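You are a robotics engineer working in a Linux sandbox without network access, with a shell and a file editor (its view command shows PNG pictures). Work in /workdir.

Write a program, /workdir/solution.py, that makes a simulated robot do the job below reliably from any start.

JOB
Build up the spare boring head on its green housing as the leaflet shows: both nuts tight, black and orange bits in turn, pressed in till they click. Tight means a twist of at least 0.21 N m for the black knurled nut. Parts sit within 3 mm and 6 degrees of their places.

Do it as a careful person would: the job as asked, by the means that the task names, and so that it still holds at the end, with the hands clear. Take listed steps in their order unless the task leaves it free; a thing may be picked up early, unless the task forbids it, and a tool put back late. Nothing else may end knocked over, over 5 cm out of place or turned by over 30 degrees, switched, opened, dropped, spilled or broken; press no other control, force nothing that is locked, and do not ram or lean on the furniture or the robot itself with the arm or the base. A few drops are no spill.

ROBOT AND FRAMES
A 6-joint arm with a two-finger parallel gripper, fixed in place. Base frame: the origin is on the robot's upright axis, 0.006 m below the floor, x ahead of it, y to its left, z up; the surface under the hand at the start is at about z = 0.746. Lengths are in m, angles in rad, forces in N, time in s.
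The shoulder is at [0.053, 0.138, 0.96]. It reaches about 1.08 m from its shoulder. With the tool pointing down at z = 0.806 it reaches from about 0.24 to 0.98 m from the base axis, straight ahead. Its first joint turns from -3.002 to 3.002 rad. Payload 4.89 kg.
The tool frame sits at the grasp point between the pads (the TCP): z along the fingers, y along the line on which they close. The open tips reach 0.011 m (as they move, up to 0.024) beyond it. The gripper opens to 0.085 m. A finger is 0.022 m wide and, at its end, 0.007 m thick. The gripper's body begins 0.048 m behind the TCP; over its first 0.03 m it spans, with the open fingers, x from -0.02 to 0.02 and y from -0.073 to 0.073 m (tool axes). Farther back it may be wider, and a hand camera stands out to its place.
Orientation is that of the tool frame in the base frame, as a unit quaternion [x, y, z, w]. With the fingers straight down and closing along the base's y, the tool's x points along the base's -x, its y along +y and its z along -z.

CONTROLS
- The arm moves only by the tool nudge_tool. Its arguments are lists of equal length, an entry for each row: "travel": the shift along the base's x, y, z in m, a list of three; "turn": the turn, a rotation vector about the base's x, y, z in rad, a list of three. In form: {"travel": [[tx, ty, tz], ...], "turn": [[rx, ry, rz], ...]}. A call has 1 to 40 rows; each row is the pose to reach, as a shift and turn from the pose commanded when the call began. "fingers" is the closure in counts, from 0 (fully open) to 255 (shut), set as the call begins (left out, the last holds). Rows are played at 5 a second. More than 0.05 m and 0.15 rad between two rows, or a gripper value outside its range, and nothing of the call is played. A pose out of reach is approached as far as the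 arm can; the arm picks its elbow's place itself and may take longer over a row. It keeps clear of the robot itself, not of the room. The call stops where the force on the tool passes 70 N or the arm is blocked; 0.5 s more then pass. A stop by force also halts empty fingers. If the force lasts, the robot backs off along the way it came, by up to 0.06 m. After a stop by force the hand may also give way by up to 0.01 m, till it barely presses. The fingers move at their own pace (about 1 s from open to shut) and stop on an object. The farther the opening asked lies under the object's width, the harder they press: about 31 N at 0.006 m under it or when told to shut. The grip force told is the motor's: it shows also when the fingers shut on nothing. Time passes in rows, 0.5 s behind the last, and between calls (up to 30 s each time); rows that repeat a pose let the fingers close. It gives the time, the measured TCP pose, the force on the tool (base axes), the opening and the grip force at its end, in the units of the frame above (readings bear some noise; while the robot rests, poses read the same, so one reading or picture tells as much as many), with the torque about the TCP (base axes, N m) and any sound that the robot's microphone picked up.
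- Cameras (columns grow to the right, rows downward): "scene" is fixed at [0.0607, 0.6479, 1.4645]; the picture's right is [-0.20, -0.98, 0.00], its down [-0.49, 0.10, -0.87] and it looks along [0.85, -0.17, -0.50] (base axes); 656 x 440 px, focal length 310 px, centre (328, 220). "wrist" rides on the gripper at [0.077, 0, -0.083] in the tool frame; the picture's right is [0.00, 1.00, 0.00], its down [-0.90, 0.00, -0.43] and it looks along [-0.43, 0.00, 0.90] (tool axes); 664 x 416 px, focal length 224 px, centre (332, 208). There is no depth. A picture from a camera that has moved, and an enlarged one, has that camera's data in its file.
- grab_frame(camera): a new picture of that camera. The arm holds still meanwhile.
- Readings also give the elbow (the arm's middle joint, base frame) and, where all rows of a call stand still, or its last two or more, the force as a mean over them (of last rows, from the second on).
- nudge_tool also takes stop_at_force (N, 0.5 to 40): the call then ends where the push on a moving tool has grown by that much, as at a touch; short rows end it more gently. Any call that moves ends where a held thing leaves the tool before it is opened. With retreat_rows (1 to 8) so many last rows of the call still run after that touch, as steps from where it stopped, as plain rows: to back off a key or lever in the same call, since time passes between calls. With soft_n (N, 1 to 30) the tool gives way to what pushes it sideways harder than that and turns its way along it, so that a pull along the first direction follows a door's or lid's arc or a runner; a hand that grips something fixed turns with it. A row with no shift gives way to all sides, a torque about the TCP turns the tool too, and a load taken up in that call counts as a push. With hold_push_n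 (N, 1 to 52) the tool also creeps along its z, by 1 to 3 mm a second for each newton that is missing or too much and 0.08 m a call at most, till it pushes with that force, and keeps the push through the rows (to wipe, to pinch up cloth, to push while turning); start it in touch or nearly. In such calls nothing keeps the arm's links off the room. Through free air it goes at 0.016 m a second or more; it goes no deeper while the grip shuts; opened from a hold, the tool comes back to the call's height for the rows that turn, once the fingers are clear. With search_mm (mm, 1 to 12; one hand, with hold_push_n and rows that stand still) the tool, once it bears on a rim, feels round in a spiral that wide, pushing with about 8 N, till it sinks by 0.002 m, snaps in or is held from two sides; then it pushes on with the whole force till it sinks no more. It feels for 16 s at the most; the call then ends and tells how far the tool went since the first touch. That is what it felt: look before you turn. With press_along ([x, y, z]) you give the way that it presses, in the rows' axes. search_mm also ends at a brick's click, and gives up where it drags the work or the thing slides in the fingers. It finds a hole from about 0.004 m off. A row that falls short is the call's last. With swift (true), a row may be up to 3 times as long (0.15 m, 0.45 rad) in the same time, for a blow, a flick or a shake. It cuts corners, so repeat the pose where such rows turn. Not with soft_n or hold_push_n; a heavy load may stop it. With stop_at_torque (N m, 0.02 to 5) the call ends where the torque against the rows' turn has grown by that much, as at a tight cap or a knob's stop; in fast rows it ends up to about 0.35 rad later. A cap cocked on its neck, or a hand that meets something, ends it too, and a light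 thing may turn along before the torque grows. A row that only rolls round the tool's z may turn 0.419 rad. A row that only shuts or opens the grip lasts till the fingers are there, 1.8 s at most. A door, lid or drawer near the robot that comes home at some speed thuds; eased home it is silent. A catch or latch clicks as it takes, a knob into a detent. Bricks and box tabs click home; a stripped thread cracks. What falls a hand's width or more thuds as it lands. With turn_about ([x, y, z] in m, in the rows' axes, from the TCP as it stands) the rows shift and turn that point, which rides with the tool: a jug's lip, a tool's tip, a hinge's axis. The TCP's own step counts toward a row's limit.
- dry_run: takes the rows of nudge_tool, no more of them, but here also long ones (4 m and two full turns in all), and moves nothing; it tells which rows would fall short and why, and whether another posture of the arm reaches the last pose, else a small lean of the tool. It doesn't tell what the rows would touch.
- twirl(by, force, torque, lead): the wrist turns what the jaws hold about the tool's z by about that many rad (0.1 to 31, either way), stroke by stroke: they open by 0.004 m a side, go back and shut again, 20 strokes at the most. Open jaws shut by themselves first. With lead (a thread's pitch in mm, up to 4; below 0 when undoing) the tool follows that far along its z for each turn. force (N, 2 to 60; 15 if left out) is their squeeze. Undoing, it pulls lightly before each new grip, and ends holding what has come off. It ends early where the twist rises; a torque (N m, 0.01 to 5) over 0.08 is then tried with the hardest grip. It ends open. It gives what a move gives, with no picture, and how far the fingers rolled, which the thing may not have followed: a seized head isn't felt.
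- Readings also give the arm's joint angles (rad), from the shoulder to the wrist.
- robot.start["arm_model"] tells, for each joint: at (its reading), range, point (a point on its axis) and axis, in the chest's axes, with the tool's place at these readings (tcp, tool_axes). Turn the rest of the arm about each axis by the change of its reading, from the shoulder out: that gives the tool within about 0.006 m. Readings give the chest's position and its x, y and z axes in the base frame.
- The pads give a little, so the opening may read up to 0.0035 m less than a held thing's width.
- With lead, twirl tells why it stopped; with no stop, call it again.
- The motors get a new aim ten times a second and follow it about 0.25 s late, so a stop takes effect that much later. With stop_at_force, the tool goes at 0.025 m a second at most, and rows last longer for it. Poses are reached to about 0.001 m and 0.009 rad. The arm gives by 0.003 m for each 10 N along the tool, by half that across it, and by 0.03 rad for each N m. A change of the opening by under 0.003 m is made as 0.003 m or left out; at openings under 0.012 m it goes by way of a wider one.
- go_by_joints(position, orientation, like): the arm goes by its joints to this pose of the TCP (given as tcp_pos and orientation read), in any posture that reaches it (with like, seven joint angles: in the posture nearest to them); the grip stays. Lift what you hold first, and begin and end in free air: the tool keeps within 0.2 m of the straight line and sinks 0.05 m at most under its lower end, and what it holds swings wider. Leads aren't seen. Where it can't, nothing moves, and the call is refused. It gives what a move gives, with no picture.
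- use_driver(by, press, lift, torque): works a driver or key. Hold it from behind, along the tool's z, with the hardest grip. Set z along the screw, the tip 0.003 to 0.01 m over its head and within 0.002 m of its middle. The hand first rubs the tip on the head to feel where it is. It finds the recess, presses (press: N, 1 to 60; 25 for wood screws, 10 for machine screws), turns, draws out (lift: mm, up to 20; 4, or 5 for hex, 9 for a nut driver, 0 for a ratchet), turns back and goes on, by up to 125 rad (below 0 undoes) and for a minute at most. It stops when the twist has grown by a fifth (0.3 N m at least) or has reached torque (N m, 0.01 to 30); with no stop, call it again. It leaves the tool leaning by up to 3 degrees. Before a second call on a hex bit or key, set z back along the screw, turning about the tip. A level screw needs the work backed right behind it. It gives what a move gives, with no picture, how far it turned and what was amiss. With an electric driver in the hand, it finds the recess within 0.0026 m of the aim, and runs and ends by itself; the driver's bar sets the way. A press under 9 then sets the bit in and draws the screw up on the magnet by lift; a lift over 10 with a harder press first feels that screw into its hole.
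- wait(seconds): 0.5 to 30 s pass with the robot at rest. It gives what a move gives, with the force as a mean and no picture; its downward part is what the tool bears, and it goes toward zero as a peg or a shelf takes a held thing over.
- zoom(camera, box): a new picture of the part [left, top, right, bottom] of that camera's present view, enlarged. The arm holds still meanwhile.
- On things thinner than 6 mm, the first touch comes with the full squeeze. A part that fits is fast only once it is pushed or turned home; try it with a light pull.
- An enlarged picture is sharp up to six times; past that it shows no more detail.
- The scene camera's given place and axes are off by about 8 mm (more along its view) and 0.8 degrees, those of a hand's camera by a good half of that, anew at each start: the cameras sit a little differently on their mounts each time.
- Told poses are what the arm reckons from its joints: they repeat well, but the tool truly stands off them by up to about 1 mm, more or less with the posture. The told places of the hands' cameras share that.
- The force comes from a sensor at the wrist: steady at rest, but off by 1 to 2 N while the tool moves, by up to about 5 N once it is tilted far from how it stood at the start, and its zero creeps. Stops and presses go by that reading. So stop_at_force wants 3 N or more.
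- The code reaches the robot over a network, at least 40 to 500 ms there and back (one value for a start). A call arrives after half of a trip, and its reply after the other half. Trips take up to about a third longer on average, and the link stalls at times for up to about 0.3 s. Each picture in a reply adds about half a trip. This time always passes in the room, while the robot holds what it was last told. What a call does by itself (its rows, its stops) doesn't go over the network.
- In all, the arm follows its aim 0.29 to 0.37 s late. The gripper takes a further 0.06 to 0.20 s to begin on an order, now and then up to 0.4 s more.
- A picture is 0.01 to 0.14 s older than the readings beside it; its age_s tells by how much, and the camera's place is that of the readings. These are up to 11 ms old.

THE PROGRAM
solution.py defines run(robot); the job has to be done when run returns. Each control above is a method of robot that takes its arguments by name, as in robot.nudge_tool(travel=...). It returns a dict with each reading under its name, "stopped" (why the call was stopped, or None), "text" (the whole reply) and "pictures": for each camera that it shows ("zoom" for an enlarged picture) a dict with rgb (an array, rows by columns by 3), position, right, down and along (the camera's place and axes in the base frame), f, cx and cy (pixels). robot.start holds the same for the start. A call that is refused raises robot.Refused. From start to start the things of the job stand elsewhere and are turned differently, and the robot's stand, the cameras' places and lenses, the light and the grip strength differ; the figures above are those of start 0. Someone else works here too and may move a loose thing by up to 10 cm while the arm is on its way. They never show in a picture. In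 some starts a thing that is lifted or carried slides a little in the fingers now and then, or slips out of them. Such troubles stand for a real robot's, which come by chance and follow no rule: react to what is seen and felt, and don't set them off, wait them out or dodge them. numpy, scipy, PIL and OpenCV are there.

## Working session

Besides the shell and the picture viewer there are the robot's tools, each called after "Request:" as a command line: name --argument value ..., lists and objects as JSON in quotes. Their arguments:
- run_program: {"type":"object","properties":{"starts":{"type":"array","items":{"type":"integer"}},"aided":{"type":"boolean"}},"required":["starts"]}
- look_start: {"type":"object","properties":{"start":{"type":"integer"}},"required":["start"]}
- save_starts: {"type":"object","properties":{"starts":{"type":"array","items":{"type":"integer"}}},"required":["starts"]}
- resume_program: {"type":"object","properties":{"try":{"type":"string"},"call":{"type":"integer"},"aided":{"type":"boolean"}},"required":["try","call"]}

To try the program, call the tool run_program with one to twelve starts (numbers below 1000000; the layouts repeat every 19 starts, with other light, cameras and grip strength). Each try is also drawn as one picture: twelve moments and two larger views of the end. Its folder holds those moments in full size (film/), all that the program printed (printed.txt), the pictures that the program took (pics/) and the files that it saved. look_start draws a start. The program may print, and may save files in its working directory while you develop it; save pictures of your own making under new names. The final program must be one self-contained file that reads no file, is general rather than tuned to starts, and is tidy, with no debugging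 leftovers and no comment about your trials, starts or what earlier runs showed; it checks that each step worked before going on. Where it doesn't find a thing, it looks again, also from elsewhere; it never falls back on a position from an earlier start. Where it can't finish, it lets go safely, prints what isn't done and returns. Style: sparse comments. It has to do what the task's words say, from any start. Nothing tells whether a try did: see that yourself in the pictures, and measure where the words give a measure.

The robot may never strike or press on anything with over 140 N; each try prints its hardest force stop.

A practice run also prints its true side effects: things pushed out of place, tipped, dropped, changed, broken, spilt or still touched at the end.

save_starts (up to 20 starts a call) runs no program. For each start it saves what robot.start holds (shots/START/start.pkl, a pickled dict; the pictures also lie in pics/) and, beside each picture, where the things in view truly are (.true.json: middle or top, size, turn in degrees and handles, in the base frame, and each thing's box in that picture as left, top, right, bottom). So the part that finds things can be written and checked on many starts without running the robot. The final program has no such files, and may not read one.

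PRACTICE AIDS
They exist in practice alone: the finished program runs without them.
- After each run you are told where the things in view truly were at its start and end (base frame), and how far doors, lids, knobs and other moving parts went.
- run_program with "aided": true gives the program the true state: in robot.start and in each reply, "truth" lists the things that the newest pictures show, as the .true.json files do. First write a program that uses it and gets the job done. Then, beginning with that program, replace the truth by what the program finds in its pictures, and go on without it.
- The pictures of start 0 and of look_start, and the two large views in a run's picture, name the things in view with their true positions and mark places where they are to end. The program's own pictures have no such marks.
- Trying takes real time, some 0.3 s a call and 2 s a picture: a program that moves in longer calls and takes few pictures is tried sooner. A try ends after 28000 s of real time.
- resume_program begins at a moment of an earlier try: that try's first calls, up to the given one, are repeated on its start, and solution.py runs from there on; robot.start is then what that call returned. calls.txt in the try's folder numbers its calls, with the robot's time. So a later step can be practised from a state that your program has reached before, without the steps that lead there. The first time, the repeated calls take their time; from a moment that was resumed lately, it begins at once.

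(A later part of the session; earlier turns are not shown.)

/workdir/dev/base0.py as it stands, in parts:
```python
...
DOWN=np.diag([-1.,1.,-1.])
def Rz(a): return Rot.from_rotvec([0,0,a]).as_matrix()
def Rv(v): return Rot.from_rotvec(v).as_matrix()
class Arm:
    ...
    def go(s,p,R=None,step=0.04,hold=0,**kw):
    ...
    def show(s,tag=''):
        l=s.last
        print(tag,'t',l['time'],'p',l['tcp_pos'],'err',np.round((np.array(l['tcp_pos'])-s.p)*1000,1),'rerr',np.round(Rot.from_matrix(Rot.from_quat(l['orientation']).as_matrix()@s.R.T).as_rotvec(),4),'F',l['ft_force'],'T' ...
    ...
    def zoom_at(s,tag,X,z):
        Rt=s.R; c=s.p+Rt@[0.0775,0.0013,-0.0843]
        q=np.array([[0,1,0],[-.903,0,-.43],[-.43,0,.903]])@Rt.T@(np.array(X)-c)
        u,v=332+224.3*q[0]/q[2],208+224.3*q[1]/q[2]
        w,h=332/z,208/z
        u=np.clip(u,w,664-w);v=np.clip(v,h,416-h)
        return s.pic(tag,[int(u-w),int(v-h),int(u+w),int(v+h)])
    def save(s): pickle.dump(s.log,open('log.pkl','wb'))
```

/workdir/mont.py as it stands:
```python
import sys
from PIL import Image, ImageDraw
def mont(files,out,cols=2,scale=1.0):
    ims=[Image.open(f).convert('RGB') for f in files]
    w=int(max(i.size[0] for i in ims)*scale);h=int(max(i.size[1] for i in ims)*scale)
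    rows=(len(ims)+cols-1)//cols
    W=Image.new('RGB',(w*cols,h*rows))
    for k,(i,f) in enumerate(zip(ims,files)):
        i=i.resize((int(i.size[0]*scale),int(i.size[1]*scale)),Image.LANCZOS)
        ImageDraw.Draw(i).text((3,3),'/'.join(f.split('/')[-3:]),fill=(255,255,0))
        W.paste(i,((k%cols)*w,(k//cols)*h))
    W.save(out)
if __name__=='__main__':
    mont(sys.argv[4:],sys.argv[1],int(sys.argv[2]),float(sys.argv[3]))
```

Request:
run_program --starts '[0]' --aided true

```text
start 0: the program ran to its end; ended at 33 s after 43 calls; force stops 0; side effects: none; picture: runs/004_start0/film.png
truly, at the start (base frame, m): geared spindle middle [0.768, 0.612, 0.781], turned -112.0 degrees; geared spindle middle [0.777, 0.353, 0.781], turned -75.0 degrees; geared spindle middle [0.627, 0.448, 0.781], turned -87.0 degrees; geared spindle middle [0.782, 0.689, 0.781], turned -92.0 degrees; geared spindle middle [0.684, 0.579, 0.781], turned 43.0 degrees; head cover middle [0.543, 0.33, 0.767], turned -92.0 degrees; bronze bush middle [0.819, 0.07, 0.755], turned 64.0 degrees; bronze bush middle [0.478, 0.298, 0.755], turned -97.0 degrees; bronze bush middle [0.65, 0.027, 0.755], turned 51.0 degrees; bronze bush middle [0.605, 0.26, 0.755], turned 92.0 degrees; bronze bush middle [0.769, 0.179, 0.755], turned -158.0 degrees; black knurled nut middle [0.583, 0.717, 0.754], turned 152.0 degrees; black knurled nut middle [0.781, 0.472, 0.754], turned -73.0 degrees; black boring bit middle [0.549, 0.12, 0.788], turned -92.0 degrees; orange boring bit middle [0.693, 0.114, 0.788], turned -92.0 degrees; black boring bit middle [0.597, 0.118, 0.788], turned -92.0 degrees
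truly, at the end (base frame, m): geared spindle middle [0.768, 0.612, 0.781], turned -112.0 degrees; geared spindle middle [0.777, 0.353, 0.781], turned -75.0 degrees; geared spindle middle [0.627, 0.448, 0.781], turned -87.0 degrees; geared spindle middle [0.782, 0.689, 0.781], turned -92.0 degrees; geared spindle middle [0.684, 0.579, 0.781], turned 43.0 degrees; head cover middle [0.543, 0.33, 0.767], turned -92.0 degrees; bronze bush middle [0.478, 0.298, 0.755], turned -97.0 degrees; bronze bush middle [0.65, 0.027, 0.755], turned 51.0 degrees; bronze bush middle [0.605, 0.26, 0.755], turned 92.0 degrees; bronze bush middle [0.769, 0.179, 0.755], turned -158.0 degrees; black knurled nut middle [0.583, 0.717, 0.754], turned 152.0 degrees; black knurled nut middle [0.781, 0.472, 0.754], turned -73.0 degrees; black boring bit middle [0.549, 0.12, 0.788], turned -92.0 degrees; orange boring bit middle [0.693, 0.114, 0.788], turned -92.0 degrees; black boring bit middle [0.597, 0.118, 0.788], turned -92.0 degrees; black boring bit middle [0.645, 0.116, 0.788], turned -92.0 degrees
1.0088679790496826 time: 2.0
tcp_pos: [0.6027, 0.3281, 0.9458]
orientation: [0.0, 1.0, 0.001, -0.001]
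ft_force: [-0.3, -0.1, 0.3]
ft_torque: [0.01, -0.05, 0.01]
width: 0.0852
grasp_force: 0.1
joint angles: [0.33, 0.396, 0.0, 1.607, 2.002, 1.569, 0.33]
elbow: [0.2129, 0.06, 1.352]
joints allow a turn about the tool's z of: [2.618, -3.316]
chest position: [0.0, 0.0, 0.96]
chest axes: [[1.0, 0.0001, 0.0], [-0.0001, 1.0, 0.0001], [0.0, -0.0001, 1.0]] ['stopped', 'text', 'time', 'tcp_pos', 'orientation', 'ft_force', 'ft_torque', 'width', 'grasp_force', 'joint angles', 'elbow', "joints allow a turn about the tool's z of", 'chest position', 'chest axes', 'truth', 'pictures'] []
taken ['stopped', 'text', 'taken', 'truth', 'pictures'] {'position': array([0.5255, 0.3296, 1.0304]), 'right': array([1.8e-03, 1.0e+00, 2.0e-04]), 'down': array([ 0.9023, -0.0018,  0.431 ]), 'along': array([ 4.310e-01, -7.000e-04, -9.023e-01]), 'f': 224.3, 'cx': 332.0, 'cy': 208.0, 'age_s': 0.025}
view t 3.4 p [0.6179, 0.3275, 0.9225] err [-0.6  0.1  0.1] rerr [0.     0.002  0.0029] F [-0.7, 1.0, 0.8] T [-0.16, -0.09, 0.0] w 0.0852 0.1 None
view t 7.2 p [0.6025, 0.313, 0.9222] err [ 0.1  0.7 -0.2] rerr [ 0.0028 -0.      0.003 ] F [0.0, 0.4, 0.2] T [-0.05, 0.02, 0.0] w 0.0852 0.2 None
view t 10.3 p [0.5893, 0.32, 0.9222] err [-0.  -0.3 -0.2] rerr [ 0.0005 -0.0019 -0.0012] F [0.5, 0.3, -0.2] T [-0.03, 0.06, 0.0] w 0.0852 0.0 None
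view t 13.3 p [0.6003, 0.257, 0.9045] err [-0.2  0.4 -0.3] rerr [ 0.0017 -0.0008 -0.005 ] F [-0.1, 2.0, 1.1] T [-0.36, 0.05, -0.01] w 0.0852 0.2 None
view t 17.2 p [0.6782, 0.3256, 0.9024] err [ 0.1  0.3 -0.2] rerr [-0.0029 -0.0006  0.0028] F [-0.9, 1.5, 0.0] T [-0.19, -0.13, 0.11] w 0.0852 0.0 None
view t 19.9 p [0.5604, 0.3294, 0.9165] err [ 0.1  0.  -0.4] rerr [ 0.     -0.0026  0.0043] F [1.6, 0.4, -0.1] T [-0.05, 0.19, -0.06] w 0.0852 0.1 None
view t 23.9 p [0.6055, 0.3997, 0.905] err [-0.   0.5  0.2] rerr [-0.0015 -0.0017 -0.0014] F [-0.4, -0.1, 0.2] T [0.05, -0.08, 0.01] w 0.0852 0.1 None
view t 26.0 p [0.6035, 0.344, 0.9228] err [-0.   0.5  0.4] rerr [-0.0001 -0.0028  0.0046] F [0.4, 0.8, -0.4] T [-0.11, 0.06, -0.01] w 0.0852 0.1 None
view t 29.0 p [0.5898, 0.3367, 0.9218] err [-0.1  0.3 -0.6] rerr [ 0.0038 -0.0011 -0.0037] F [-0.2, 1.0, 0.0] T [-0.12, -0.01, -0.01] w 0.0852 0.1 None
view t 32.1 p [0.6011, 0.2855, 0.9173] err [-0.3  0.2  0.4] rerr [ 0.0045  0.0014 -0.0001] F [0.0, 2.2, 0.4] T [-0.34, 0.04, 0.0] w 0.0852 0.0 None
```

```bash
cd /workdir; ls runs/004_start0 runs/004_start0/pics | head -20; python3 mont.py a.png 3 1 $(ls runs/004_start0/pics/*.png | sed -n '4,9p;13,15p;19,20p;34p')
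```

```text
runs/004_start0:
calls.txt
film
film.png
log.pkl
pics
printed.txt
solution.py

runs/004_start0/pics:
000_scene.json
000_scene.png
000_wrist.json
000_wrist.png
002_wrist.json
002_wrist.png
004_wrist.json
004_wrist.png
005_zoom.json
005_zoom.png
```

View /workdir/a.png

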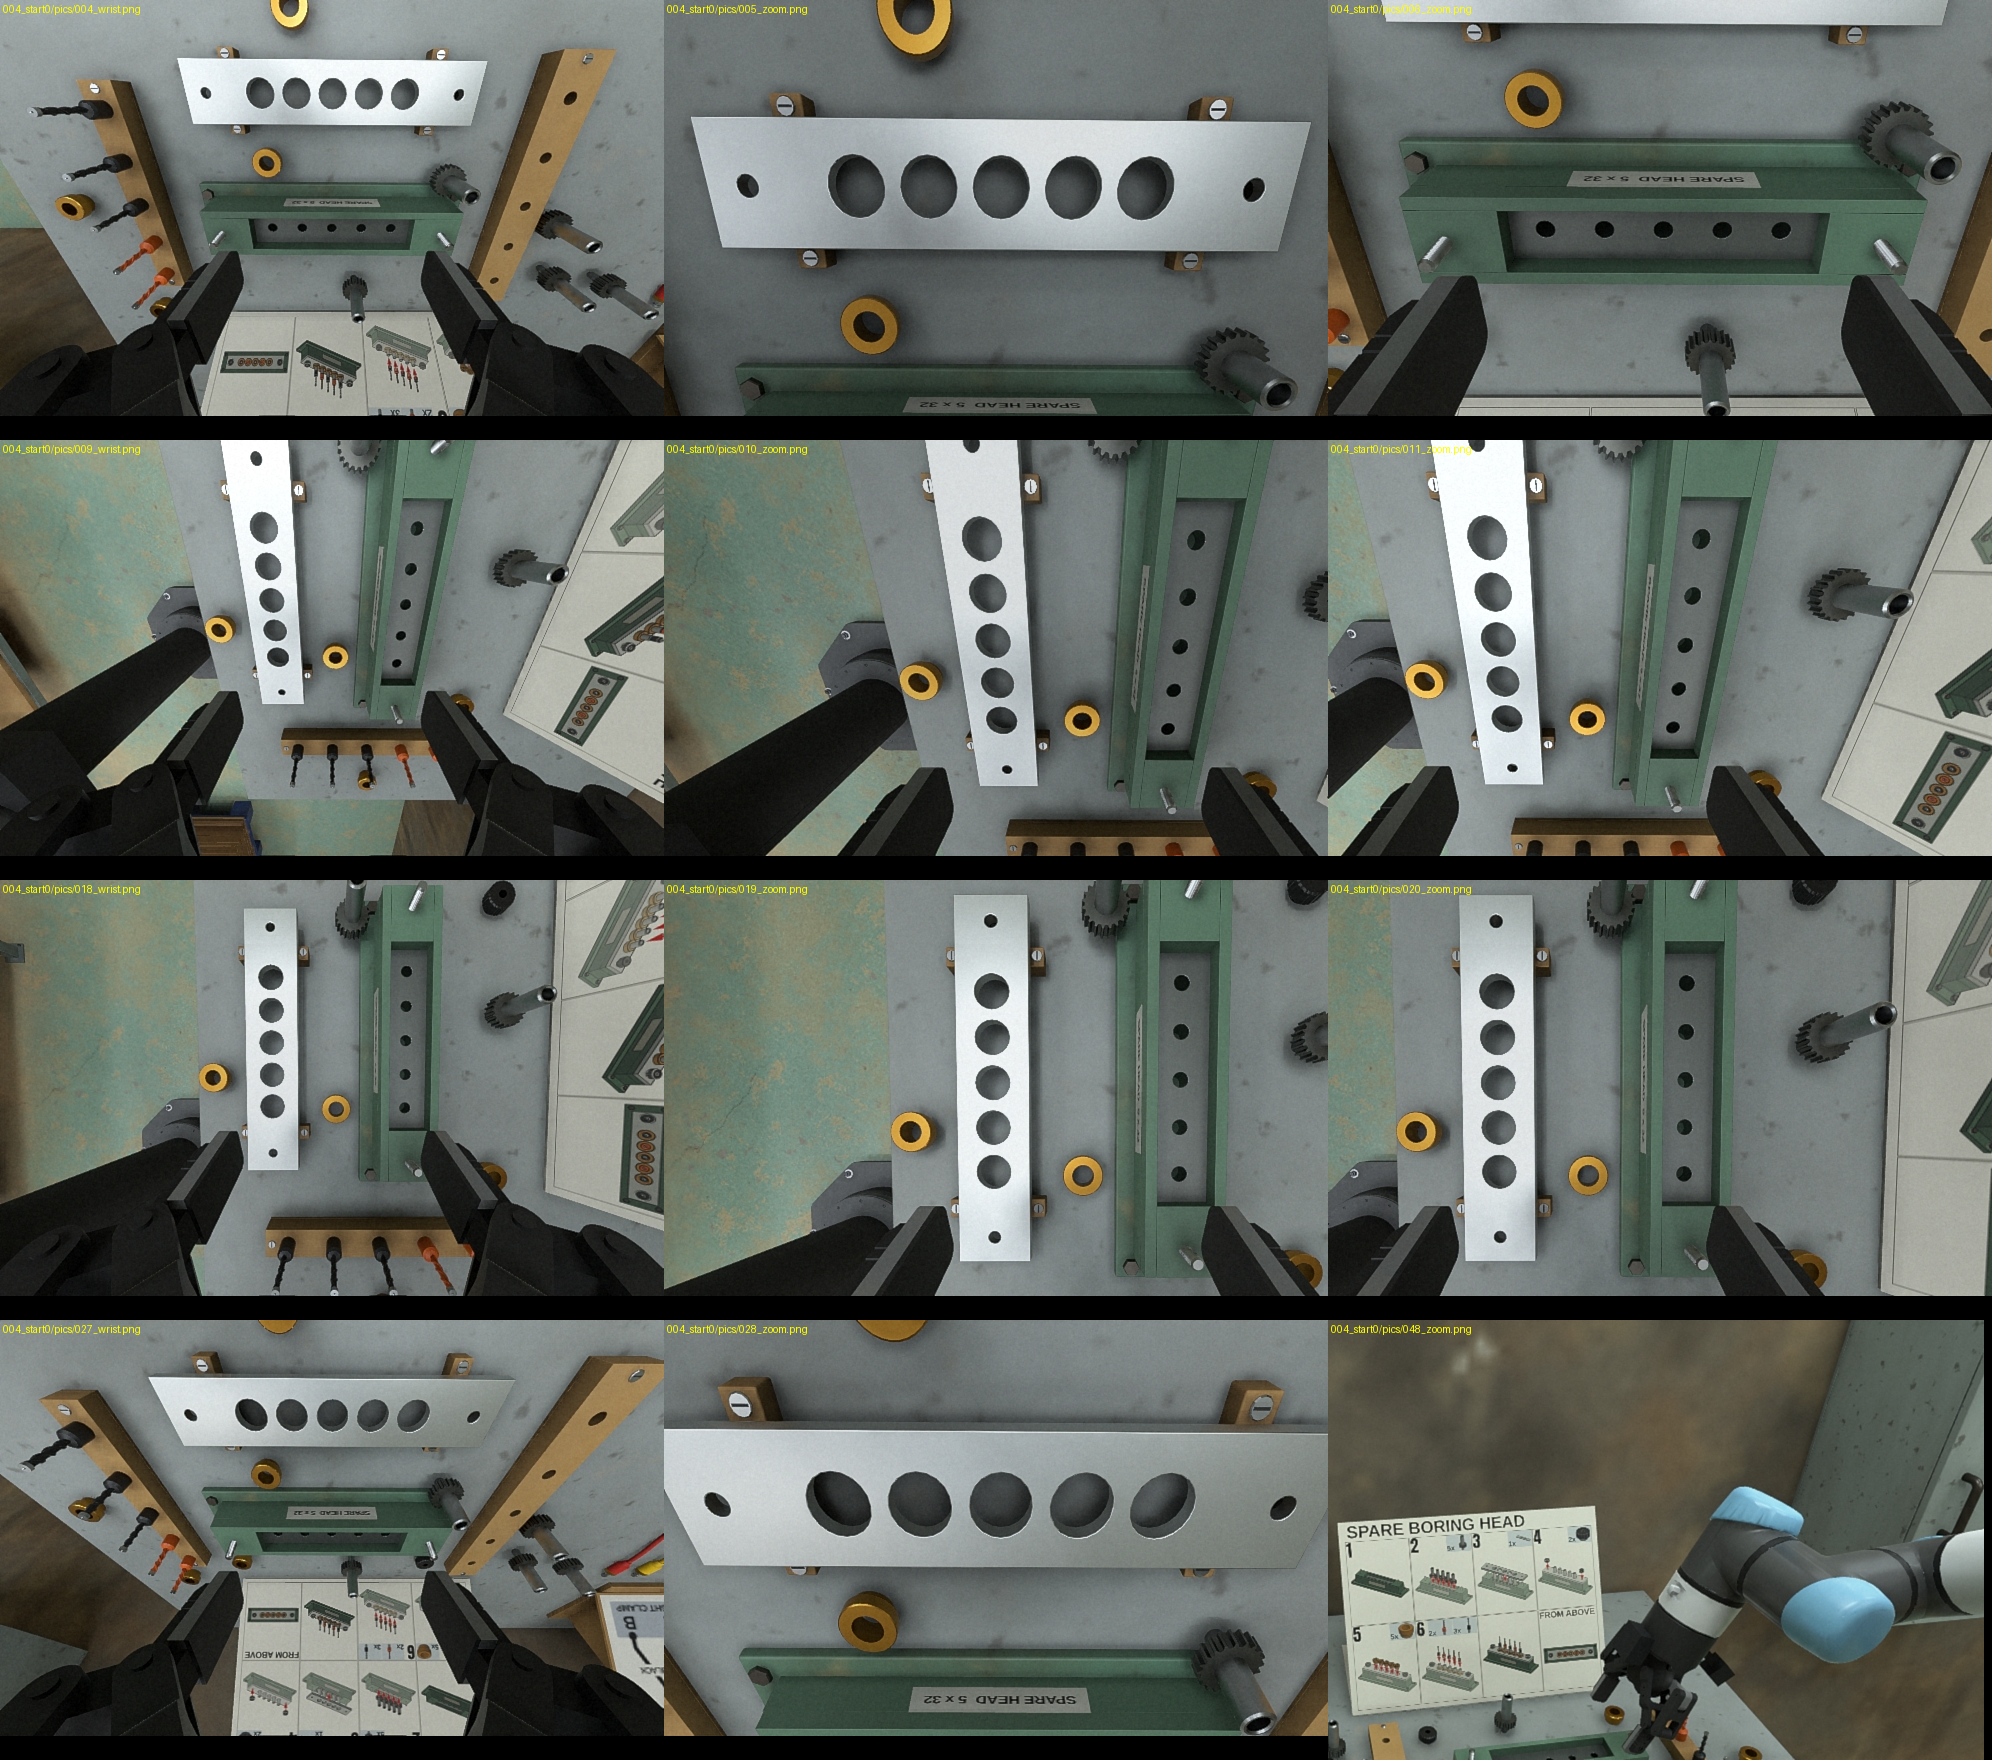

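```bash
cd /workdir && cat > dev/vis0.py <<'E'
import numpy as np, cv2, pickle
from scipy.spatial.transform import Rotation as Rot
from scipy.optimize import least_squares
from scipy import ndimage as ndi
Z=np.array([0,0,1.])
class View:
    def __init__(s,pic,corr=np.zeros(8)):
        s.pic=pic; s.rgb=pic['rgb']; s.set(corr)
    def set(s,corr):
        pic=s.pic
        A=np.array([pic['right'],pic['down'],pic['along']]).T
        U,_,Vt=np.linalg.svd(A); A=U@Vt
        s.c=np.array(pic['position'])+A@corr[:3]; s.A=A@Rot.from_rotvec(corr[3:6]).as_matrix()
        s.f=pic['f']*(1+corr[6]); s.pp=np.array([pic['cx'],pic['cy']])-0.5; s.k=corr[7] if len(corr)>7 else 0
        return s
    def px(s,X):
        q=(np.asarray(X)-s.c)@s.A
        n=q[...,:2]/q[...,2:]
        n=n*(1+s.k*(n**2).sum(-1,keepdims=True))
        return n*s.f+s.pp
    def ray(s,uv):
        n=(np.asarray(uv,float)-s.pp)/s.f
        return np.concatenate([n,np.ones(n.shape[:-1]+(1,))],-1)@s.A.T
    def hit(s,uv,z):
        d=s.ray(uv); return s.c+d*((z-s.c[2])/d[...,2:])
    def sample(s,X,img=None):
        uv=s.px(X).astype(np.float32)
        img=s.rgb.astype(np.float32) if img is None else img
        return cv2.remap(img,uv[...,0],uv[...,1],cv2.INTER_LINEAR,borderValue=(np.nan,)*3)
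    def ortho(s,O,u,v,w,h,res):
        a=np.arange(-w/2,w/2+1e-9,res); b=np.arange(h/2,-h/2-1e-9,-res)
        return np.nan_to_num(s.sample(O+a[None,:,None]*u+b[:,None,None]*v))
def circle(V,C,r,span,sign=1,n=48):
    C=np.array(C,float); g=V.rgb.astype(np.float32).mean(2)
    th=np.arange(n)*2*np.pi/n; D=np.stack([np.cos(th),np.sin(th),0*th],1)
    for sp in(span,span*.6,span*.35):
        t=np.linspace(-sp,sp,41)
        P=V.sample(C+D[:,None]*(r+t)[None,:,None],g)
        if np.isnan(P).any(): return None
        G=sign*ndi.gaussian_filter1d(P,2,axis=1,order=1)
        k=np.clip(G.argmax(1),1,39); i=np.arange(n)
        off=.5*(G[i,k-1]-G[i,k+1])/np.minimum(G[i,k-1]-2*G[i,k]+G[i,k+1],-1e-6)
        e=t[k]+np.clip(off,-1,1)*(t[1]-t[0])
        A=np.c_[D[:,:2],np.ones(n)]; w=np.ones(n)
        for _ in range(8):
            x=np.linalg.lstsq(A*w[:,None],e*w,rcond=None)[0]; res=e-A@x
            sg=max(1.5*np.median(abs(res)),3e-5); w=1/(1+(res/sg/2)**2)
        C[:2]+=x[:2]; r+=x[2]
    return C,r,sg
E
cat > dev/ba0.py <<'E'
import sys; sys.path.insert(0,'dev')
from vis0 import *
L=pickle.load(open('runs/004_start0/log.pkl','rb'))[:-1]
Vs=[View(l['pic']) for l in L]
print([(l['pic']['f'],l['pic']['cx'],l['pic']['cy']) for l in L[:6]])
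y=np.radians(-92.3); c=np.array([.543,.33,.772])
def feats(g):
    c=g[:3];y=g[3];u=np.array([np.cos(y),np.sin(y),0]);
    h=g[4:7];y2=g[7];u2=np.array([np.cos(y2),np.sin(y2),0])
    return np.array([c+u*k*g[8] for k in range(-2,3)]+[c-u*g[9],c+u*g[9]]+[h+u2*k*g[8] for k in range(-2,3)])
g=np.array([*c,y,*(c+.12*np.array([-np.sin(y),np.cos(y),0])+[0,0,-.004]),y,.032,.105])
rad=[.0125]*5+[.0043]*2+[.005]*5
corr=np.zeros(8)
for it in range(3):
    obs=[]
    for i,V in enumerate(Vs):
        V.set(corr)
        for j,X in enumerate(feats(g)):
            o=circle(V,X,rad[j],[.004,.002,.0015][it])
            if o and o[2]<2e-4 and abs(o[1]-rad[j])<.001: obs.append((i,j,V.px(o[0]),o[1],o[2]))
    def res(x):
        F=feats(x[8:])
        for V in Vs: V.set(x[:8])
        return np.concatenate([(Vs[i].hit(p,F[j,2])-F[j])[:2]*1000 for i,j,p,_,_ in obs])
    s=least_squares(res,np.r_[corr,g],loss='soft_l1',f_scale=.2,x_scale=.001)
    corr,g=s.x[:8],s.x[8:]
    print(len(obs),np.round(corr*1000,2),np.round(g,5),np.std(s.fun))
    print([round(np.mean([o[3] for o in obs if o[1]==j])*1000,2) for j in range(12)])
r=s.fun.reshape(-1,2)
for i in range(len(Vs)):
    m=[k for k,o in enumerate(obs) if o[0]==i]
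    if m: print(i,len(m),r[m].mean(0).round(2),r[m].std(0).round(2))
y=g[3];u=np.array([np.cos(y),np.sin(y),0]);v=np.cross(Z,u)
print((g[4:7]-g[:3])@np.array([u,v,Z]).T, np.degrees(g[[3,7]]))
np.savez('dev/ba0.npz',corr=corr,g=g)
E
python3 dev/ba0.py
```

```text
[(224.3, 332.0, 208.0), (448.6, 336.0, 416.0), (448.6, 336.0, 190.0), (224.3, 332.0, 208.0), (314.2, 413.2, 267.5), (313.6, 254.4, 266.0)]
44 [ -2.18   3.42   2.19  -3.56   2.51   4.46   5.03 -31.73] [ 0.54062  0.33069  0.77129 -1.61396  0.6629   0.32518  0.768   -1.61094
  0.03359  0.105  ] 0.08162087420717903
[np.float64(12.93), np.float64(13.02), np.float64(13.02), np.float64(13.04), np.float64(12.98), np.float64(nan), np.float64(nan), np.float64(nan), np.float64(nan), np.float64(nan), np.float64(nan), np.float64(nan)]
88 [-0.56  5.27 -3.26 -2.71 -4.8   9.95 -4.52 69.1 ] [ 0.5385   0.33115  0.77118 -1.62085  0.68356  0.32518  0.768   -1.61094
  0.03472  0.10619] 0.1639497124647314
[np.float64(13.19), np.float64(13.09), np.float64(13.1), np.float64(13.12), np.float64(13.22), np.float64(3.69), np.float64(nan), np.float64(nan), np.float64(nan), np.float64(nan), np.float64(nan), np.float64(nan)]
84 [ -0.81   2.27  11.37  -3.94  -3.93  10.05 -11.36  -0.29] [ 0.54215  0.33099  0.77152 -1.62058  0.6753   0.3245   0.78381 -1.61939
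  0.0328   0.10619] 0.11962411811053236
[np.float64(13.08), np.float64(13.17), np.float64(13.21), np.float64(13.21), np.float64(13.18), np.float64(nan), np.float64(nan), np.float64(5.9), np.float64(5.79), np.float64(5.87), np.float64(5.91), np.float64(5.85)]
0 2 [-0.05 -0.01] [0.03 0.05]
1 2 [-0.06 -0.04] [0.01 0.03]
3 4 [-0.05  0.17] [0.22 0.34]
4 4 [-0.02 -0.06] [0.09 0.08]
5 3 [ 0.03 -0.06] [0.05 0.09]
6 2 [0.09 0.09] [0.01 0.01]
7 5 [0.11 0.06] [0.04 0.05]
8 2 [0.14 0.05] [0.03 0.06]
9 4 [ 0.06 -0.04] [0.04 0.14]
10 5 [ 0.09 -0.04] [0.05 0.04]
11 3 [ 0.14 -0.05] [0.05 0.01]
12 5 [-0.12 -0.07] [0.07 0.14]
13 3 [-0.08 -0.04] [0.02 0.03]
15 1 [-0.2  -0.01] [0. 0.]
16 2 [ 0.09 -0.2 ] [0.   0.02]
18 4 [-0.04  0.01] [0.08 0.04]
19 4 [-0.06  0.03] [0.02 0.06]
20 5 [-0.1   0.08] [0.05 0.07]
21 3 [ 0.1 -0.1] [0.09 0.03]
22 4 [0.06 0.01] [0.1  0.04]
23 5 [ 0.1  -0.01] [0.09 0.04]
24 2 [-0.11  0.07] [0.06 0.  ]
25 5 [-0.16  0.07] [0.05 0.03]
26 2 [-0.1   0.08] [0.   0.03]
27 1 [0.04 0.01] [0. 0.]
28 1 [0.1  0.07] [0. 0.]
29 1 [-0.09 -0.09] [0. 0.]
[-0.0001473   0.13330686  0.0122861 ] [-92.85219264 -92.7842647 ]
numpy/_core/fromnumeric.py:3860: RuntimeWarning: Mean of empty slice.
  return _methods._mean(a, axis=axis, dtype=dtype,
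numpy/_core/_methods.py:144: RuntimeWarning: invalid value encountered in scalar divide
  ret = ret.dtype.type(ret / rcount)
```

```bash
cd /workdir && sed -i 's/\.12\*np.array(\[-np.sin(y),np.cos(y),0\])+\[0,0,-.004\]),y,.032,.105/.13*np.array([-np.sin(y),np.cos(y),0])+[0,0,.010]),y,.032,.112/; s/rad=\[.0125\]\*5+\[.0043\]\*2+\[.005\]\*5/rad=[.0128]*5+[.0048]*2+[.0057]*5/; s/for it in range(3)/for it in range(4)/; s/\[.004,.002,.0015\]/[.004,.003,.002,.0015]/' dev/ba0.py && python3 dev/ba0.py 2>&1 | sed 's/np.float64//g'
```

```text
numpy/_core/fromnumeric.py:3860: RuntimeWarning: Mean of empty slice.
  return _methods._mean(a, axis=axis, dtype=dtype,
numpy/_core/_methods.py:144: RuntimeWarning: invalid value encountered in scalar divide
  ret = ret.dtype.type(ret / rcount)
[(224.3, 332.0, 208.0), (448.6, 336.0, 416.0), (448.6, 336.0, 190.0), (224.3, 332.0, 208.0), (314.2, 413.2, 267.5), (313.6, 254.4, 266.0)]
82 [ -2.05   3.53   6.56  -0.39   2.29   4.23   0.16 -34.73] [ 0.54144  0.33064  0.77113 -1.61317  0.67584  0.32482  0.78406 -1.61569
  0.03315  0.11595] 0.09505191508356388
[(12.93), (13.03), (13.01), (13.01), (12.96), (4.76), (4.72), (5.51), (5.53), (5.51), (5.63), (5.51)]
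219 [-1.15000e+00  4.65000e+00 -1.01000e+00 -2.25000e+00 -1.35000e+00
  4.90000e+00  7.20000e-01  4.72641e+03] [ 0.53938  0.33074  0.77115 -1.61503  0.67826  0.32466  0.78442 -1.61442
  0.03423  0.11975] 0.11707678669107534
[(12.97), (12.94), (12.93), (12.94), (13.02), (4.85), (4.84), (5.49), (5.48), (5.46), (5.46), (5.51)]
4 [ -26.67  -36.95   52.94  401.79  152.56   44.36   33.65 4726.41] [ 0.65162  0.32708  0.78829 -1.59769  0.55735  0.33599  0.73761 -1.61442
 -0.0313   0.11975] 1.3065385174875056e-09
[(nan), (12.75), (nan), (12.66), (nan), (nan), (nan), (nan), (nan), (5.22), (nan), (nan)]
1 [ -31.15  -38.33   54.59  401.9   151.63   44.11   33.89 4726.41] [ 0.65162  0.32708  0.78829 -1.59769  0.55286  0.33583  0.73973 -1.6147
 -0.03201  0.11975] 5.366058708489163e-07
[(nan), (nan), (nan), (nan), (nan), (nan), (nan), (5.35), (nan), (nan), (nan), (nan)]
29 1 [-0. -0.] [0. 0.]
[-0.00609268 -0.09896749 -0.04855891] [-91.54105134 -92.51545776]
```

```bash
cd /workdir && python3 - <<'E'
s=open('dev/vis0.py').read()
s=s.replace("""        n=(np.asarray(uv,float)-s.pp)/s.f
""","""        n=(np.asarray(uv,float)-s.pp)/s.f
        n=n/(1+s.k*(n**2).sum(-1,keepdims=True))
""")
open('dev/vis0.py','w').write(s)
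s=open('dev/ba0.py').read()
s=s.replace("k*g[8]","k*.032")
open('dev/ba0.py','w').write(s)
E
python3 dev/ba0.py 2>&1 | sed 's/np.float64//g'
```

```text
[(224.3, 332.0, 208.0), (448.6, 336.0, 416.0), (448.6, 336.0, 190.0), (224.3, 332.0, 208.0), (314.2, 413.2, 267.5), (313.6, 254.4, 266.0)]
82 [-2.01  1.85 13.99 -0.66  2.29  4.15  1.5   6.37] [ 0.5436   0.33055  0.77134 -1.61308  0.67333  0.32493  0.78382 -1.61571
  0.032    0.11192] 0.09569379533233612
[(12.93), (13.03), (13.01), (13.01), (12.96), (4.76), (4.72), (5.51), (5.53), (5.51), (5.63), (5.51)]
254 [-1.09  1.51 14.61 -2.44 -1.63  4.96 -1.22  0.52] [ 0.54357  0.33057  0.77154 -1.6152   0.67339  0.32488  0.78395 -1.61459
  0.03233  0.112  ] 0.12104584040815593
[(12.34), (12.35), (12.35), (12.37), (12.36), (4.54), (4.53), (5.2), (5.21), (5.21), (5.2), (5.21)]
244 [-1.1   1.6  14.24 -2.09 -1.62  5.12  0.31  1.35] [ 0.54356  0.33058  0.77152 -1.61527  0.67341  0.32487  0.78397 -1.6149
  0.03494  0.11198] 0.12301650858200246
[(12.37), (12.37), (12.35), (12.38), (12.37), (4.57), (4.58), (5.22), (5.24), (5.21), (5.22), (5.24)]
246 [-1.08  1.49 14.55 -2.49 -1.69  5.21 -0.86  0.53] [ 0.54357  0.33059  0.77153 -1.61546  0.6734   0.32486  0.78394 -1.61485
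  2.75608  0.11198] 0.12175799277794519
[(12.36), (12.35), (12.36), (12.39), (12.37), (4.53), (4.57), (5.23), (5.22), (5.2), (5.22), (5.23)]
0 7 [-0.17 -0.04] [0.11 0.08]
1 7 [-0.17 -0.01] [0.02 0.05]
2 5 [-0.04 -0.  ] [0.03 0.05]
3 10 [ 0.06 -0.07] [0.06 0.05]
4 10 [-0.02 -0.09] [0.04 0.05]
5 10 [-0.   -0.07] [0.06 0.06]
6 8 [0.04 0.06] [0.05 0.04]
7 8 [0.12 0.07] [0.06 0.07]
8 7 [0.05 0.05] [0.05 0.06]
9 8 [0.16 0.07] [0.03 0.06]
10 11 [ 0.15 -0.05] [0.03 0.04]
11 12 [ 0.16 -0.03] [0.03 0.04]
12 9 [-0.15 -0.04] [0.06 0.1 ]
13 7 [-0.12 -0.04] [0.06 0.07]
14 5 [-0.17  0.08] [0.03 0.05]
15 6 [ 0.   -0.22] [0.02 0.14]
16 7 [-0.02 -0.11] [0.04 0.21]
18 10 [-0.06  0.03] [0.08 0.06]
19 12 [-0.09  0.05] [0.05 0.06]
20 12 [-0.12  0.08] [0.07 0.06]
21 8 [ 0.19 -0.09] [0.07 0.04]
22 11 [0.25 0.04] [0.06 0.05]
23 11 [ 0.22 -0.02] [0.06 0.03]
24 11 [-0.14  0.13] [0.07 0.06]
25 8 [-0.09  0.09] [0.04 0.04]
26 7 [-0.12  0.1 ] [0.05 0.04]
27 3 [-0.03 -0.06] [0.03 0.09]
28 8 [ 0.02 -0.05] [0.04 0.1 ]
29 8 [-0.05 -0.04] [0.06 0.05]
[-7.10453234e-05  1.29959346e-01  1.24070592e-02] [-92.55929116 -92.52424803]
```

```bash
cd /workdir && cat dev/base0.py > solution.py; cat >> solution.py <<'E'
def run(robot):
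    a=Arm(robot)
    y=np.radians(-92.55); u=np.array([np.cos(y),np.sin(y),0]); v=np.array([-u[1],u[0],0]); Z=np.array([0,0,1.])
    H=np.array([0.6734,0.32486,0.746])
    P=dict(sp=[.627,.448,.781],sp2=[.684,.579,.781],bush=[.478,.298,.755],nut=[.583,.717,.754],bit=[.549,.12,.795],stud=H+.112*u+.06*Z,obit=[.693,.114,.795],mid=H+.04*Z)
    for k in('bit','stud','bush','sp','sp2','nut'):
        X=np.array(P[k])
        R=Rv([0,-0.7,0])@DOWN
        if k=='bit': a.go([.41,X[1],.95],R)
        a.go([.42,X[1],.79 if k in('stud','sp') else .77],R,hold=2); a.show()
        a.pic('full')
        a.zoom_at('side_'+k,X,5 if k!='bit' else 3)
    a.go([.41,.7,.95],DOWN)
    for k in('nut','sp2','sp','mid','bush','stud','obit','bit'):
        X=np.array(P[k])
        R=Rz(-1.57)@DOWN
        a.go(np.r_[X[:2],.90]-R@[.06,0,0],R)
        a.go(np.r_[X[:2],.85]-R@[.06,0,0],R,hold=2); a.show()
        a.pic('full')
        a.zoom_at('top_'+k,X,4)
    a.go([.6,.3,1.05],DOWN,hold=2)
    a.pic('full')
    a.go([.7,.3,1.10],Rv([0,.3,0])@DOWN,hold=2)
    a.pic('full')
    a.go([.7,.1,1.10],Rz(-1.57)@DOWN,hold=2)
    a.pic('full')
    a.go([.7,.5,1.10],Rz(-1.57)@DOWN,hold=2)
    a.pic('full')
    for f in (0,60,100,130,160,190,220,255):
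        a.go(a.p,fingers=f,hold=5); a.show(f); a.pic('fing%d'%f); a.pic('fings%d'%f,[270,130,390,230],'scene')
    a.save()
E
```

```text
(no output)
```

Request:
run_program --starts '[0]'

```text
start 0: the program ran to its end; ended at 74 s after 84 calls; force stops 0; side effects: none; picture: runs/005_start0/film.png
truly, at the start (base frame, m): geared spindle middle [0.768, 0.612, 0.781], turned -112.0 degrees; geared spindle middle [0.777, 0.353, 0.781], turned -75.0 degrees; geared spindle middle [0.627, 0.448, 0.781], turned -87.0 degrees; geared spindle middle [0.782, 0.689, 0.781], turned -92.0 degrees; geared spindle middle [0.684, 0.579, 0.781], turned 43.0 degrees; head cover middle [0.543, 0.33, 0.767], turned -92.0 degrees; bronze bush middle [0.819, 0.07, 0.755], turned 64.0 degrees; bronze bush middle [0.478, 0.298, 0.755], turned -97.0 degrees; bronze bush middle [0.65, 0.027, 0.755], turned 51.0 degrees; bronze bush middle [0.605, 0.26, 0.755], turned 92.0 degrees; bronze bush middle [0.769, 0.179, 0.755], turned -158.0 degrees; black knurled nut middle [0.583, 0.717, 0.754], turned 152.0 degrees; black knurled nut middle [0.781, 0.472, 0.754], turned -73.0 degrees; black boring bit middle [0.549, 0.12, 0.788], turned -92.0 degrees; orange boring bit middle [0.693, 0.114, 0.788], turned -92.0 degrees; black boring bit middle [0.597, 0.118, 0.788], turned -92.0 degrees
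truly, at the end (base frame, m): geared spindle middle [0.768, 0.612, 0.781], turned -112.0 degrees; geared spindle middle [0.777, 0.353, 0.781], turned -75.0 degrees; geared spindle middle [0.627, 0.448, 0.781], turned -87.0 degrees; geared spindle middle [0.782, 0.689, 0.781], turned -92.0 degrees; geared spindle middle [0.684, 0.579, 0.781], turned 43.0 degrees; head cover middle [0.543, 0.33, 0.767], turned -92.0 degrees; bronze bush middle [0.819, 0.07, 0.755], turned 64.0 degrees; bronze bush middle [0.478, 0.298, 0.755], turned -97.0 degrees; bronze bush middle [0.65, 0.027, 0.755], turned 51.0 degrees; bronze bush middle [0.605, 0.26, 0.755], turned 92.0 degrees; bronze bush middle [0.769, 0.179, 0.755], turned -158.0 degrees; black knurled nut middle [0.583, 0.717, 0.754], turned 152.0 degrees; black knurled nut middle [0.781, 0.472, 0.754], turned -73.0 degrees; black boring bit middle [0.549, 0.12, 0.788], turned -92.0 degrees; orange boring bit middle [0.693, 0.114, 0.788], turned -92.0 degrees; black boring bit middle [0.597, 0.118, 0.788], turned -92.0 degrees
 19.5 p [0.5733, 0.6571, 1.0253] err [-9.700e+00  1.000e-01  1.753e+02] rerr [0.0014 0.0042 0.0063] F [0.1, 1.0, 0.4] T [-0.15, 0.03, 0.02] w 0.0852 0.0 None
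 t 23.0 p [0.6742, 0.5191, 1.0256] err [-9.800e+00  1.000e-01  1.756e+02] rerr [ 0.0028  0.0028 -0.0036] F [0.2, 0.8, -0.1] T [-0.11, 0.03, 0.0] w 0.0852 0.0 None
 t 26.2 p [0.6169, 0.388, 1.0257] err [-10.1  -0.  175.7] rerr [ 0.0014  0.0042 -0.0022] F [0.8, 0.6, 0.0] T [-0.08, 0.11, 0.0] w 0.0852 0.0 None
 t 29.5 p [0.6628, 0.2648, 1.026] err [-1.06e+01 -1.00e-01  1.76e+02] rerr [ 0.0014  0.0042 -0.0022] F [-0.4, 0.8, 0.2] T [-0.1, -0.04, 0.0] w 0.0852 0.0 None
 t 33.1 p [0.468, 0.2379, 1.0262] err [-1.000e+01 -1.000e-01  1.762e+02] rerr [ 0.0014  0.0042 -0.0036] F [-0.5, 0.8, 0.2] T [-0.11, -0.05, 0.01] w 0.0852 0.1 None
 t 36.7 p [0.6585, 0.1529, 1.0249] err [-1.000e+01 -1.000e-01  1.749e+02] rerr [ 0.0014  0.0042 -0.0036] F [0.5, 1.1, 0.2] T [-0.15, 0.07, 0.0] w 0.0852 0.1 None
 t 39.7 p [0.6831, 0.054, 1.0256] err [ -9.9  -0.  175.6] rerr [ 0.0014  0.0042 -0.0036] F [0.0, 1.1, -0.2] T [-0.14, 0.01, 0.0] w 0.0852 0.0 None
 t 42.9 p [0.539, 0.0601, 1.0254] err [-1.000e+01  1.000e-01  1.754e+02] rerr [ 0.0014  0.0042 -0.0036] F [-0.4, 0.5, -0.2] T [-0.06, -0.04, 0.0] w 0.0852 0.0 None
0 t 56.5 p [0.6553, 0.3896, 1.2567] err [ -44.7 -110.4  156.7] rerr [-0.1018 -0.0057 -0.0022] F [-0.3, 0.3, -0.1] T [-0.03, -0.05, 0.0] w 0.0852 0.1 None
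60 t 59.0 p [0.6553, 0.3896, 1.2568] err [ -44.7 -110.4  156.8] rerr [-0.099  -0.0057 -0.0022] F [-0.1, 0.4, 0.0] T [-0.04, -0.03, 0.0] w 0.0651 0.1 None
100 t 61.6 p [0.6553, 0.3896, 1.2568] err [ -44.7 -110.4  156.8] rerr [-0.099  -0.0057 -0.0022] F [-0.1, 0.6, -0.1] T [-0.07, -0.02, -0.01] w 0.0525 0.0 None
130 t 63.9 p [0.6553, 0.3896, 1.2568] err [ -44.7 -110.4  156.8] rerr [-0.099  -0.0057 -0.0022] F [-0.1, 0.3, 0.0] T [-0.02, -0.01, 0.0] w 0.0411 0.2 None
160 t 66.5 p [0.6553, 0.3896, 1.2568] err [ -44.7 -110.4  156.8] rerr [-0.099  -0.0057 -0.0022] F [0.0, 0.4, 0.0] T [-0.04, -0.02, 0.0] w 0.0312 0.1 None
190 t 68.8 p [0.6553, 0.3896, 1.2568] err [ -44.7 -110.4  156.8] rerr [-0.099  -0.0057 -0.0022] F [0.1, 0.3, 0.0] T [-0.03, 0.01, 0.0] w 0.0213 0.0 None
220 t 71.3 p [0.6553, 0.3896, 1.2568] err [ -44.7 -110.4  156.8] rerr [-0.099  -0.0057 -0.0022] F [-0.1, 0.3, 0.0] T [-0.03, -0.02, 0.0] w 0.0111 0.0 None
255 t 73.8 p [0.6553, 0.3896, 1.2568] err [ -44.7 -110.4  156.8] rerr [-0.099  -0.0057 -0.0022] F [0.0, 0.2, 0.1] T [-0.01, -0.01, -0.01] w 0.0 22.8 None
```

```bash
cd /workdir && head -8 runs/005_start0/printed.txt; head -12 runs/005_start0/calls.txt; python3 - <<'E'
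import pickle
L=pickle.load(open('runs/005_start0/log.pkl','rb'))
for l in L[:12:2]+L[28:32]: print(l['cmd'][0],l['read']['text'].replace('\n',' | ')[:700]); print()
E
```

```text
 t 2.8 p [0.4097, 0.12, 0.9452] err [-10.3   0.  175.2] rerr [ 0.0007 -0.0004 -0.0019] F [2.6, -0.3, 1.1] T [0.04, 0.41, 0.0] w 0.0852 0.0 None
 t 4.7 p [0.4098, 0.2134, 0.9657] err [-10.2   0.4 175.7] rerr [ 0.0007 -0.0004 -0.0019] F [2.6, 0.0, 0.0] T [-0.01, 0.29, -0.05] w 0.0852 0.0 None
 t 6.6 p [0.4101, 0.2983, 0.9452] err [ -9.9   0.3 175.2] rerr [ 0.0007 -0.0004 -0.0019] F [2.2, 0.4, 0.7] T [-0.05, 0.31, -0.07] w 0.0852 0.0 None
 t 8.8 p [0.4091, 0.4484, 0.9652] err [-10.9   0.4 175.2] rerr [ 0.0007 -0.0004 -0.0019] F [2.2, -0.7, 0.8] T [0.08, 0.32, 0.01] w 0.0852 0.1 None
 t 10.9 p [0.4096, 0.5793, 0.9454] err [-10.4   0.3 175.4] rerr [ 0.0007 -0.0004 -0.0019] F [2.4, -0.5, 0.8] T [0.05, 0.35, 0.0] w 0.0852 0.0 None
 t 13.0 p [0.4097, 0.717, 0.945] err [-10.3   0.  175. ] rerr [ 0.0007 -0.0004 -0.0019] F [2.6, 0.0, 0.4] T [0.0, 0.34, -0.05] w 0.0852 0.0 None
 t 19.5 p [0.5733, 0.6571, 1.0253] err [-9.700e+00  1.000e-01  1.753e+02] rerr [0.0014 0.0042 0.0063] F [0.1, 1.0, 0.4] T [-0.15, 0.03, 0.02] w 0.0852 0.0 None
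 t 23.0 p [0.6742, 0.5191, 1.0256] err [-9.800e+00  1.000e-01  1.756e+02] rerr [ 0.0028  0.0028 -0.0036] F [0.2, 0.8, -0.1] T [-0.11, 0.03, 0.0] w 0.0852 0.0 None
1 1.9 s nudge_tool
2 2.8 s nudge_tool
3 2.8 s grab_frame
4 3.0 s zoom
5 4.7 s nudge_tool
6 4.8 s grab_frame
7 4.9 s zoom
8 6.6 s nudge_tool
9 6.7 s grab_frame
10 6.8 s zoom
11 8.8 s nudge_tool
12 8.8 s grab_frame
[0.42 0.12 0.77] time: 2.8 | tcp_pos: [0.4097, 0.12, 0.9452] | orientation: [0.001, 0.939, 0.0, 0.343] | ft_force: [2.6, -0.3, 1.1] | ft_torque: [0.04, 0.41, 0.0] | width: 0.0852 | grasp_force: 0.0 | joint angles: [-0.072, -0.377, 0.0, 2.779, 3.1, 1.525, -0.052] | elbow: [-0.0959, 0.0177, 1.355] | out of reach, approached as far as the arm can: row 1 (row 1: the arm would meet the robot's body; short by 0.032 m and 0.0 rad) | joints allow a turn about the tool's z of: [2.967, -2.967] | chest position: [0.0, 0.0, 0.96] | chest axes: [[1.0, 0.0, 0.0], [0.0, 1.0, 0.0], [0.0, 0.0, 1.0]]

[0.42       0.21297091 0.79      ] time: 4.7 | tcp_pos: [0.4098, 0.2134, 0.9657] | orientation: [0.001, 0.939, 0.0, 0.343] | ft_force: [2.6, 0.0, 0.0] | mean force: [2.61, 0.28, 0.26] | ft_torque: [-0.01, 0.29, -0.05] | width: 0.0852 | grasp_force: 0.0 | joint angles: [0.351, -0.215, 0.0, 2.604, 3.06, 1.796, 0.276] | elbow: [-0.027, -0.0239, 1.3751] | joints allow a turn about the tool's z of: [2.793, -3.316] | chest position: [0.0, 0.0, 0.96] | chest axes: [[1.0, 0.0, 0.0], [0.0, 1.0, 0.0], [0.0, 0.0, 1.0]]

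[0.42  0.298 0.77 ] time: 6.6 | tcp_pos: [0.4101, 0.2983, 0.9452] | orientation: [0.001, 0.939, 0.0, 0.343] | ft_force: [2.2, 0.4, 0.7] | mean force: [2.39, 0.53, 0.48] | ft_torque: [-0.05, 0.31, -0.07] | width: 0.0852 | grasp_force: 0.0 | joint angles: [0.609, 0.023, 0.0, 2.466, 3.094, 1.95, 0.494] | elbow: [0.0639, 0.0111, 1.3849] | joints allow a turn about the tool's z of: [2.443, -3.491] | chest position: [0.0, 0.0, 0.96] | chest axes: [[1.0, 0.0, 0.0], [0.0, 1.0, 0.0], [0.0, 0.0, 1.0]]

[0.42  0.448 0.79 ] time: 8.8 | tcp_pos: [0.4091, 0.4484, 0.9652] | orientation: [0.001, 0.939, 0.0, 0.343] | ft_force: [2.2, -0.7, 0.8] | mean force: [2.53, 0.11, 0.64] | ft_torque: [0.08, 0.32, 0.01] | width: 0.0852 | grasp_force: 0.1 | joint angles: [0.887, 0.232, 0.0, 2.1, 2.82, 2.094, 0.756] | elbow: [0.1162, 0.08, 1.374] | joints allow a turn about the tool's z of: [2.269, -3.665] | chest position: [0.0, 0.0, 0.96] | chest axes: [[1.0, 0.0, 0.0], [0.0, 1.0, 0.0], [0.0, 0.0, 1.0]]

[0.42  0.579 0.77 ] time: 10.9 | tcp_pos: [0.4096, 0.5793, 0.9454] | orientation: [0.001, 0.939, 0.0, 0.343] | ft_force: [2.4, -0.5, 0.8] | mean force: [2.43, 0.1, 0.68] | ft_torque: [0.05, 0.35, 0.0] | width: 0.0852 | grasp_force: 0.0 | joint angles: [1.028, 0.485, 0.0, 1.761, 2.656, 2.155, 0.906] | elbow: [0.157, 0.174, 1.3362] | joints allow a turn about the tool's z of: [2.094, -3.84] | chest position: [0.0, 0.0, 0.96] | chest axes: [[1.0, 0.0, 0.0], [0.0, 1.0, 0.0], [0.0, 0.0, 1.0]]

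[0.42  0.717 0.77 ] time: 13.0 | tcp_pos: [0.4097, 0.717, 0.945] | orientation: [0.001, 0.939, 0.0, 0.343] | ft_force: [2.6, 0.0, 0.4] | mean force: [2.65, 0.6, 0.58] | ft_torque: [0.0, 0.34, -0.05] | width: 0.0852 | grasp_force: 0.0 | joint angles: [1.126, 0.742, 0.0, 1.299, 2.386, 2.192, 1.018] | elbow: [0.1769, 0.2619, 1.273] | joints allow a turn about the tool's z of: [1.92, -4.014] | chest position: [0.0, 0.0, 0.96] | chest axes: [[1.0, 0.0, 0.0], [0.0, 1.0, 0.0], [0.0, 0.0, 1.0]]

[0.6  0.3  1.05] time: 46.7 | tcp_pos: [0.5894, 0.3003, 1.2256] | orientation: [0.001, 1.0, -0.001, 0.0] | ft_force: [-0.4, 0.9, 0.4] | mean force: [-0.14, 1.06, 0.29] | ft_torque: [-0.11, -0.06, -0.01] | width: 0.0852 | grasp_force: 0.1 | joint angles: [0.295, 0.272, 0.0, 1.045, 1.318, 1.573, 0.295] | elbow: [0.167, 0.0398, 1.369] | joints allow a turn about the tool's z of: [2.618, -3.316] | chest position: [0.0, 0.0, 0.96] | chest axes: [[1.0, 0.0, 0.0], [0.0, 1.0, 0.0], [0.0, 0.0, 1.0]]

[0.7 0.3 1.1] time: 48.3 | tcp_pos: [0.6565, 0.2997, 1.2585] | orientation: [0.001, 0.995, 0.0, -0.098] | ft_force: [-1.2, 1.6, 0.5] | ft_torque: [-0.2, -0.16, 0.05] | width: 0.0852 | grasp_force: 0.1 | joint angles: [0.246, 0.803, 0.0, 0.044, 0.654, 1.524, 0.243] | elbow: [0.355, 0.0811, 1.255] | out of reach, approached as far as the arm can: row 3 (row 3: joint 3 at its end (1 is at the shoulder); short by 0.038 m and 0.105 rad) | joints allow a turn about the tool's z of: [2.793, -3.142] | chest position: [0.0, 0.0, 0.96] | chest axes: [[1.0, 0.0, 0.0], [0.0, 1.0, 0.0], [0.0, 0.0, 1.0]]

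[0.7 0.1 1.1] time: 51.9 | tcp_pos: [0.6563, 0.1001, 1.2582] | orientation: [0.707, 0.705, -0.036, 0.034] | ft_force: [0.0, 1.3, 0.0] | mean force: [-0.15, 0.64, 0.02] | ft_torque: [-0.17, 0.0, -0.01] | width: 0.0852 | grasp_force: 0.1 | joint angles: [-0.017, 0.3, 0.0, 0.925, 1.225, 1.67, 1.557] | elbow: [0.1859, 0.0049, 1.3659] | joints allow a turn about the tool's z of: [1.396, -4.538] | chest position: [0.0, 0.0, 0.96] | chest axes: [[1.0, 0.0, 0.0], [0.0, 1.0, 0.0], [0.0, 0.0, 1.0]]

[0.7 0.5 1.1] time: 54.5 | tcp_pos: [0.6553, 0.3897, 1.2567] | orientation: [0.707, 0.706, -0.034, 0.038] | ft_force: [0.0, 0.3, 0.0] | ft_torque: [-0.02, -0.01, 0.0] | width: 0.0852 | grasp_force: 0.0 | joint angles: [0.422, 0.829, 0.0, 0.037, 0.829, 1.665, 1.997] | elbow: [0.343, 0.135, 1.2468] | out of reach, approached as far as the arm can: row 8 (row 8: joint 3 at its end (1 is at the shoulder); short by 0.031 m and 0.0 rad) | joints allow a turn about the tool's z of: [1.047, -4.887] | chest position: [0.0, 0.0, 0.96] | chest axes: [[1.0, 0.0001, 0.0], [-0.0001, 1.0, 0.0], [0.0, 0.0, 1.0]]
```

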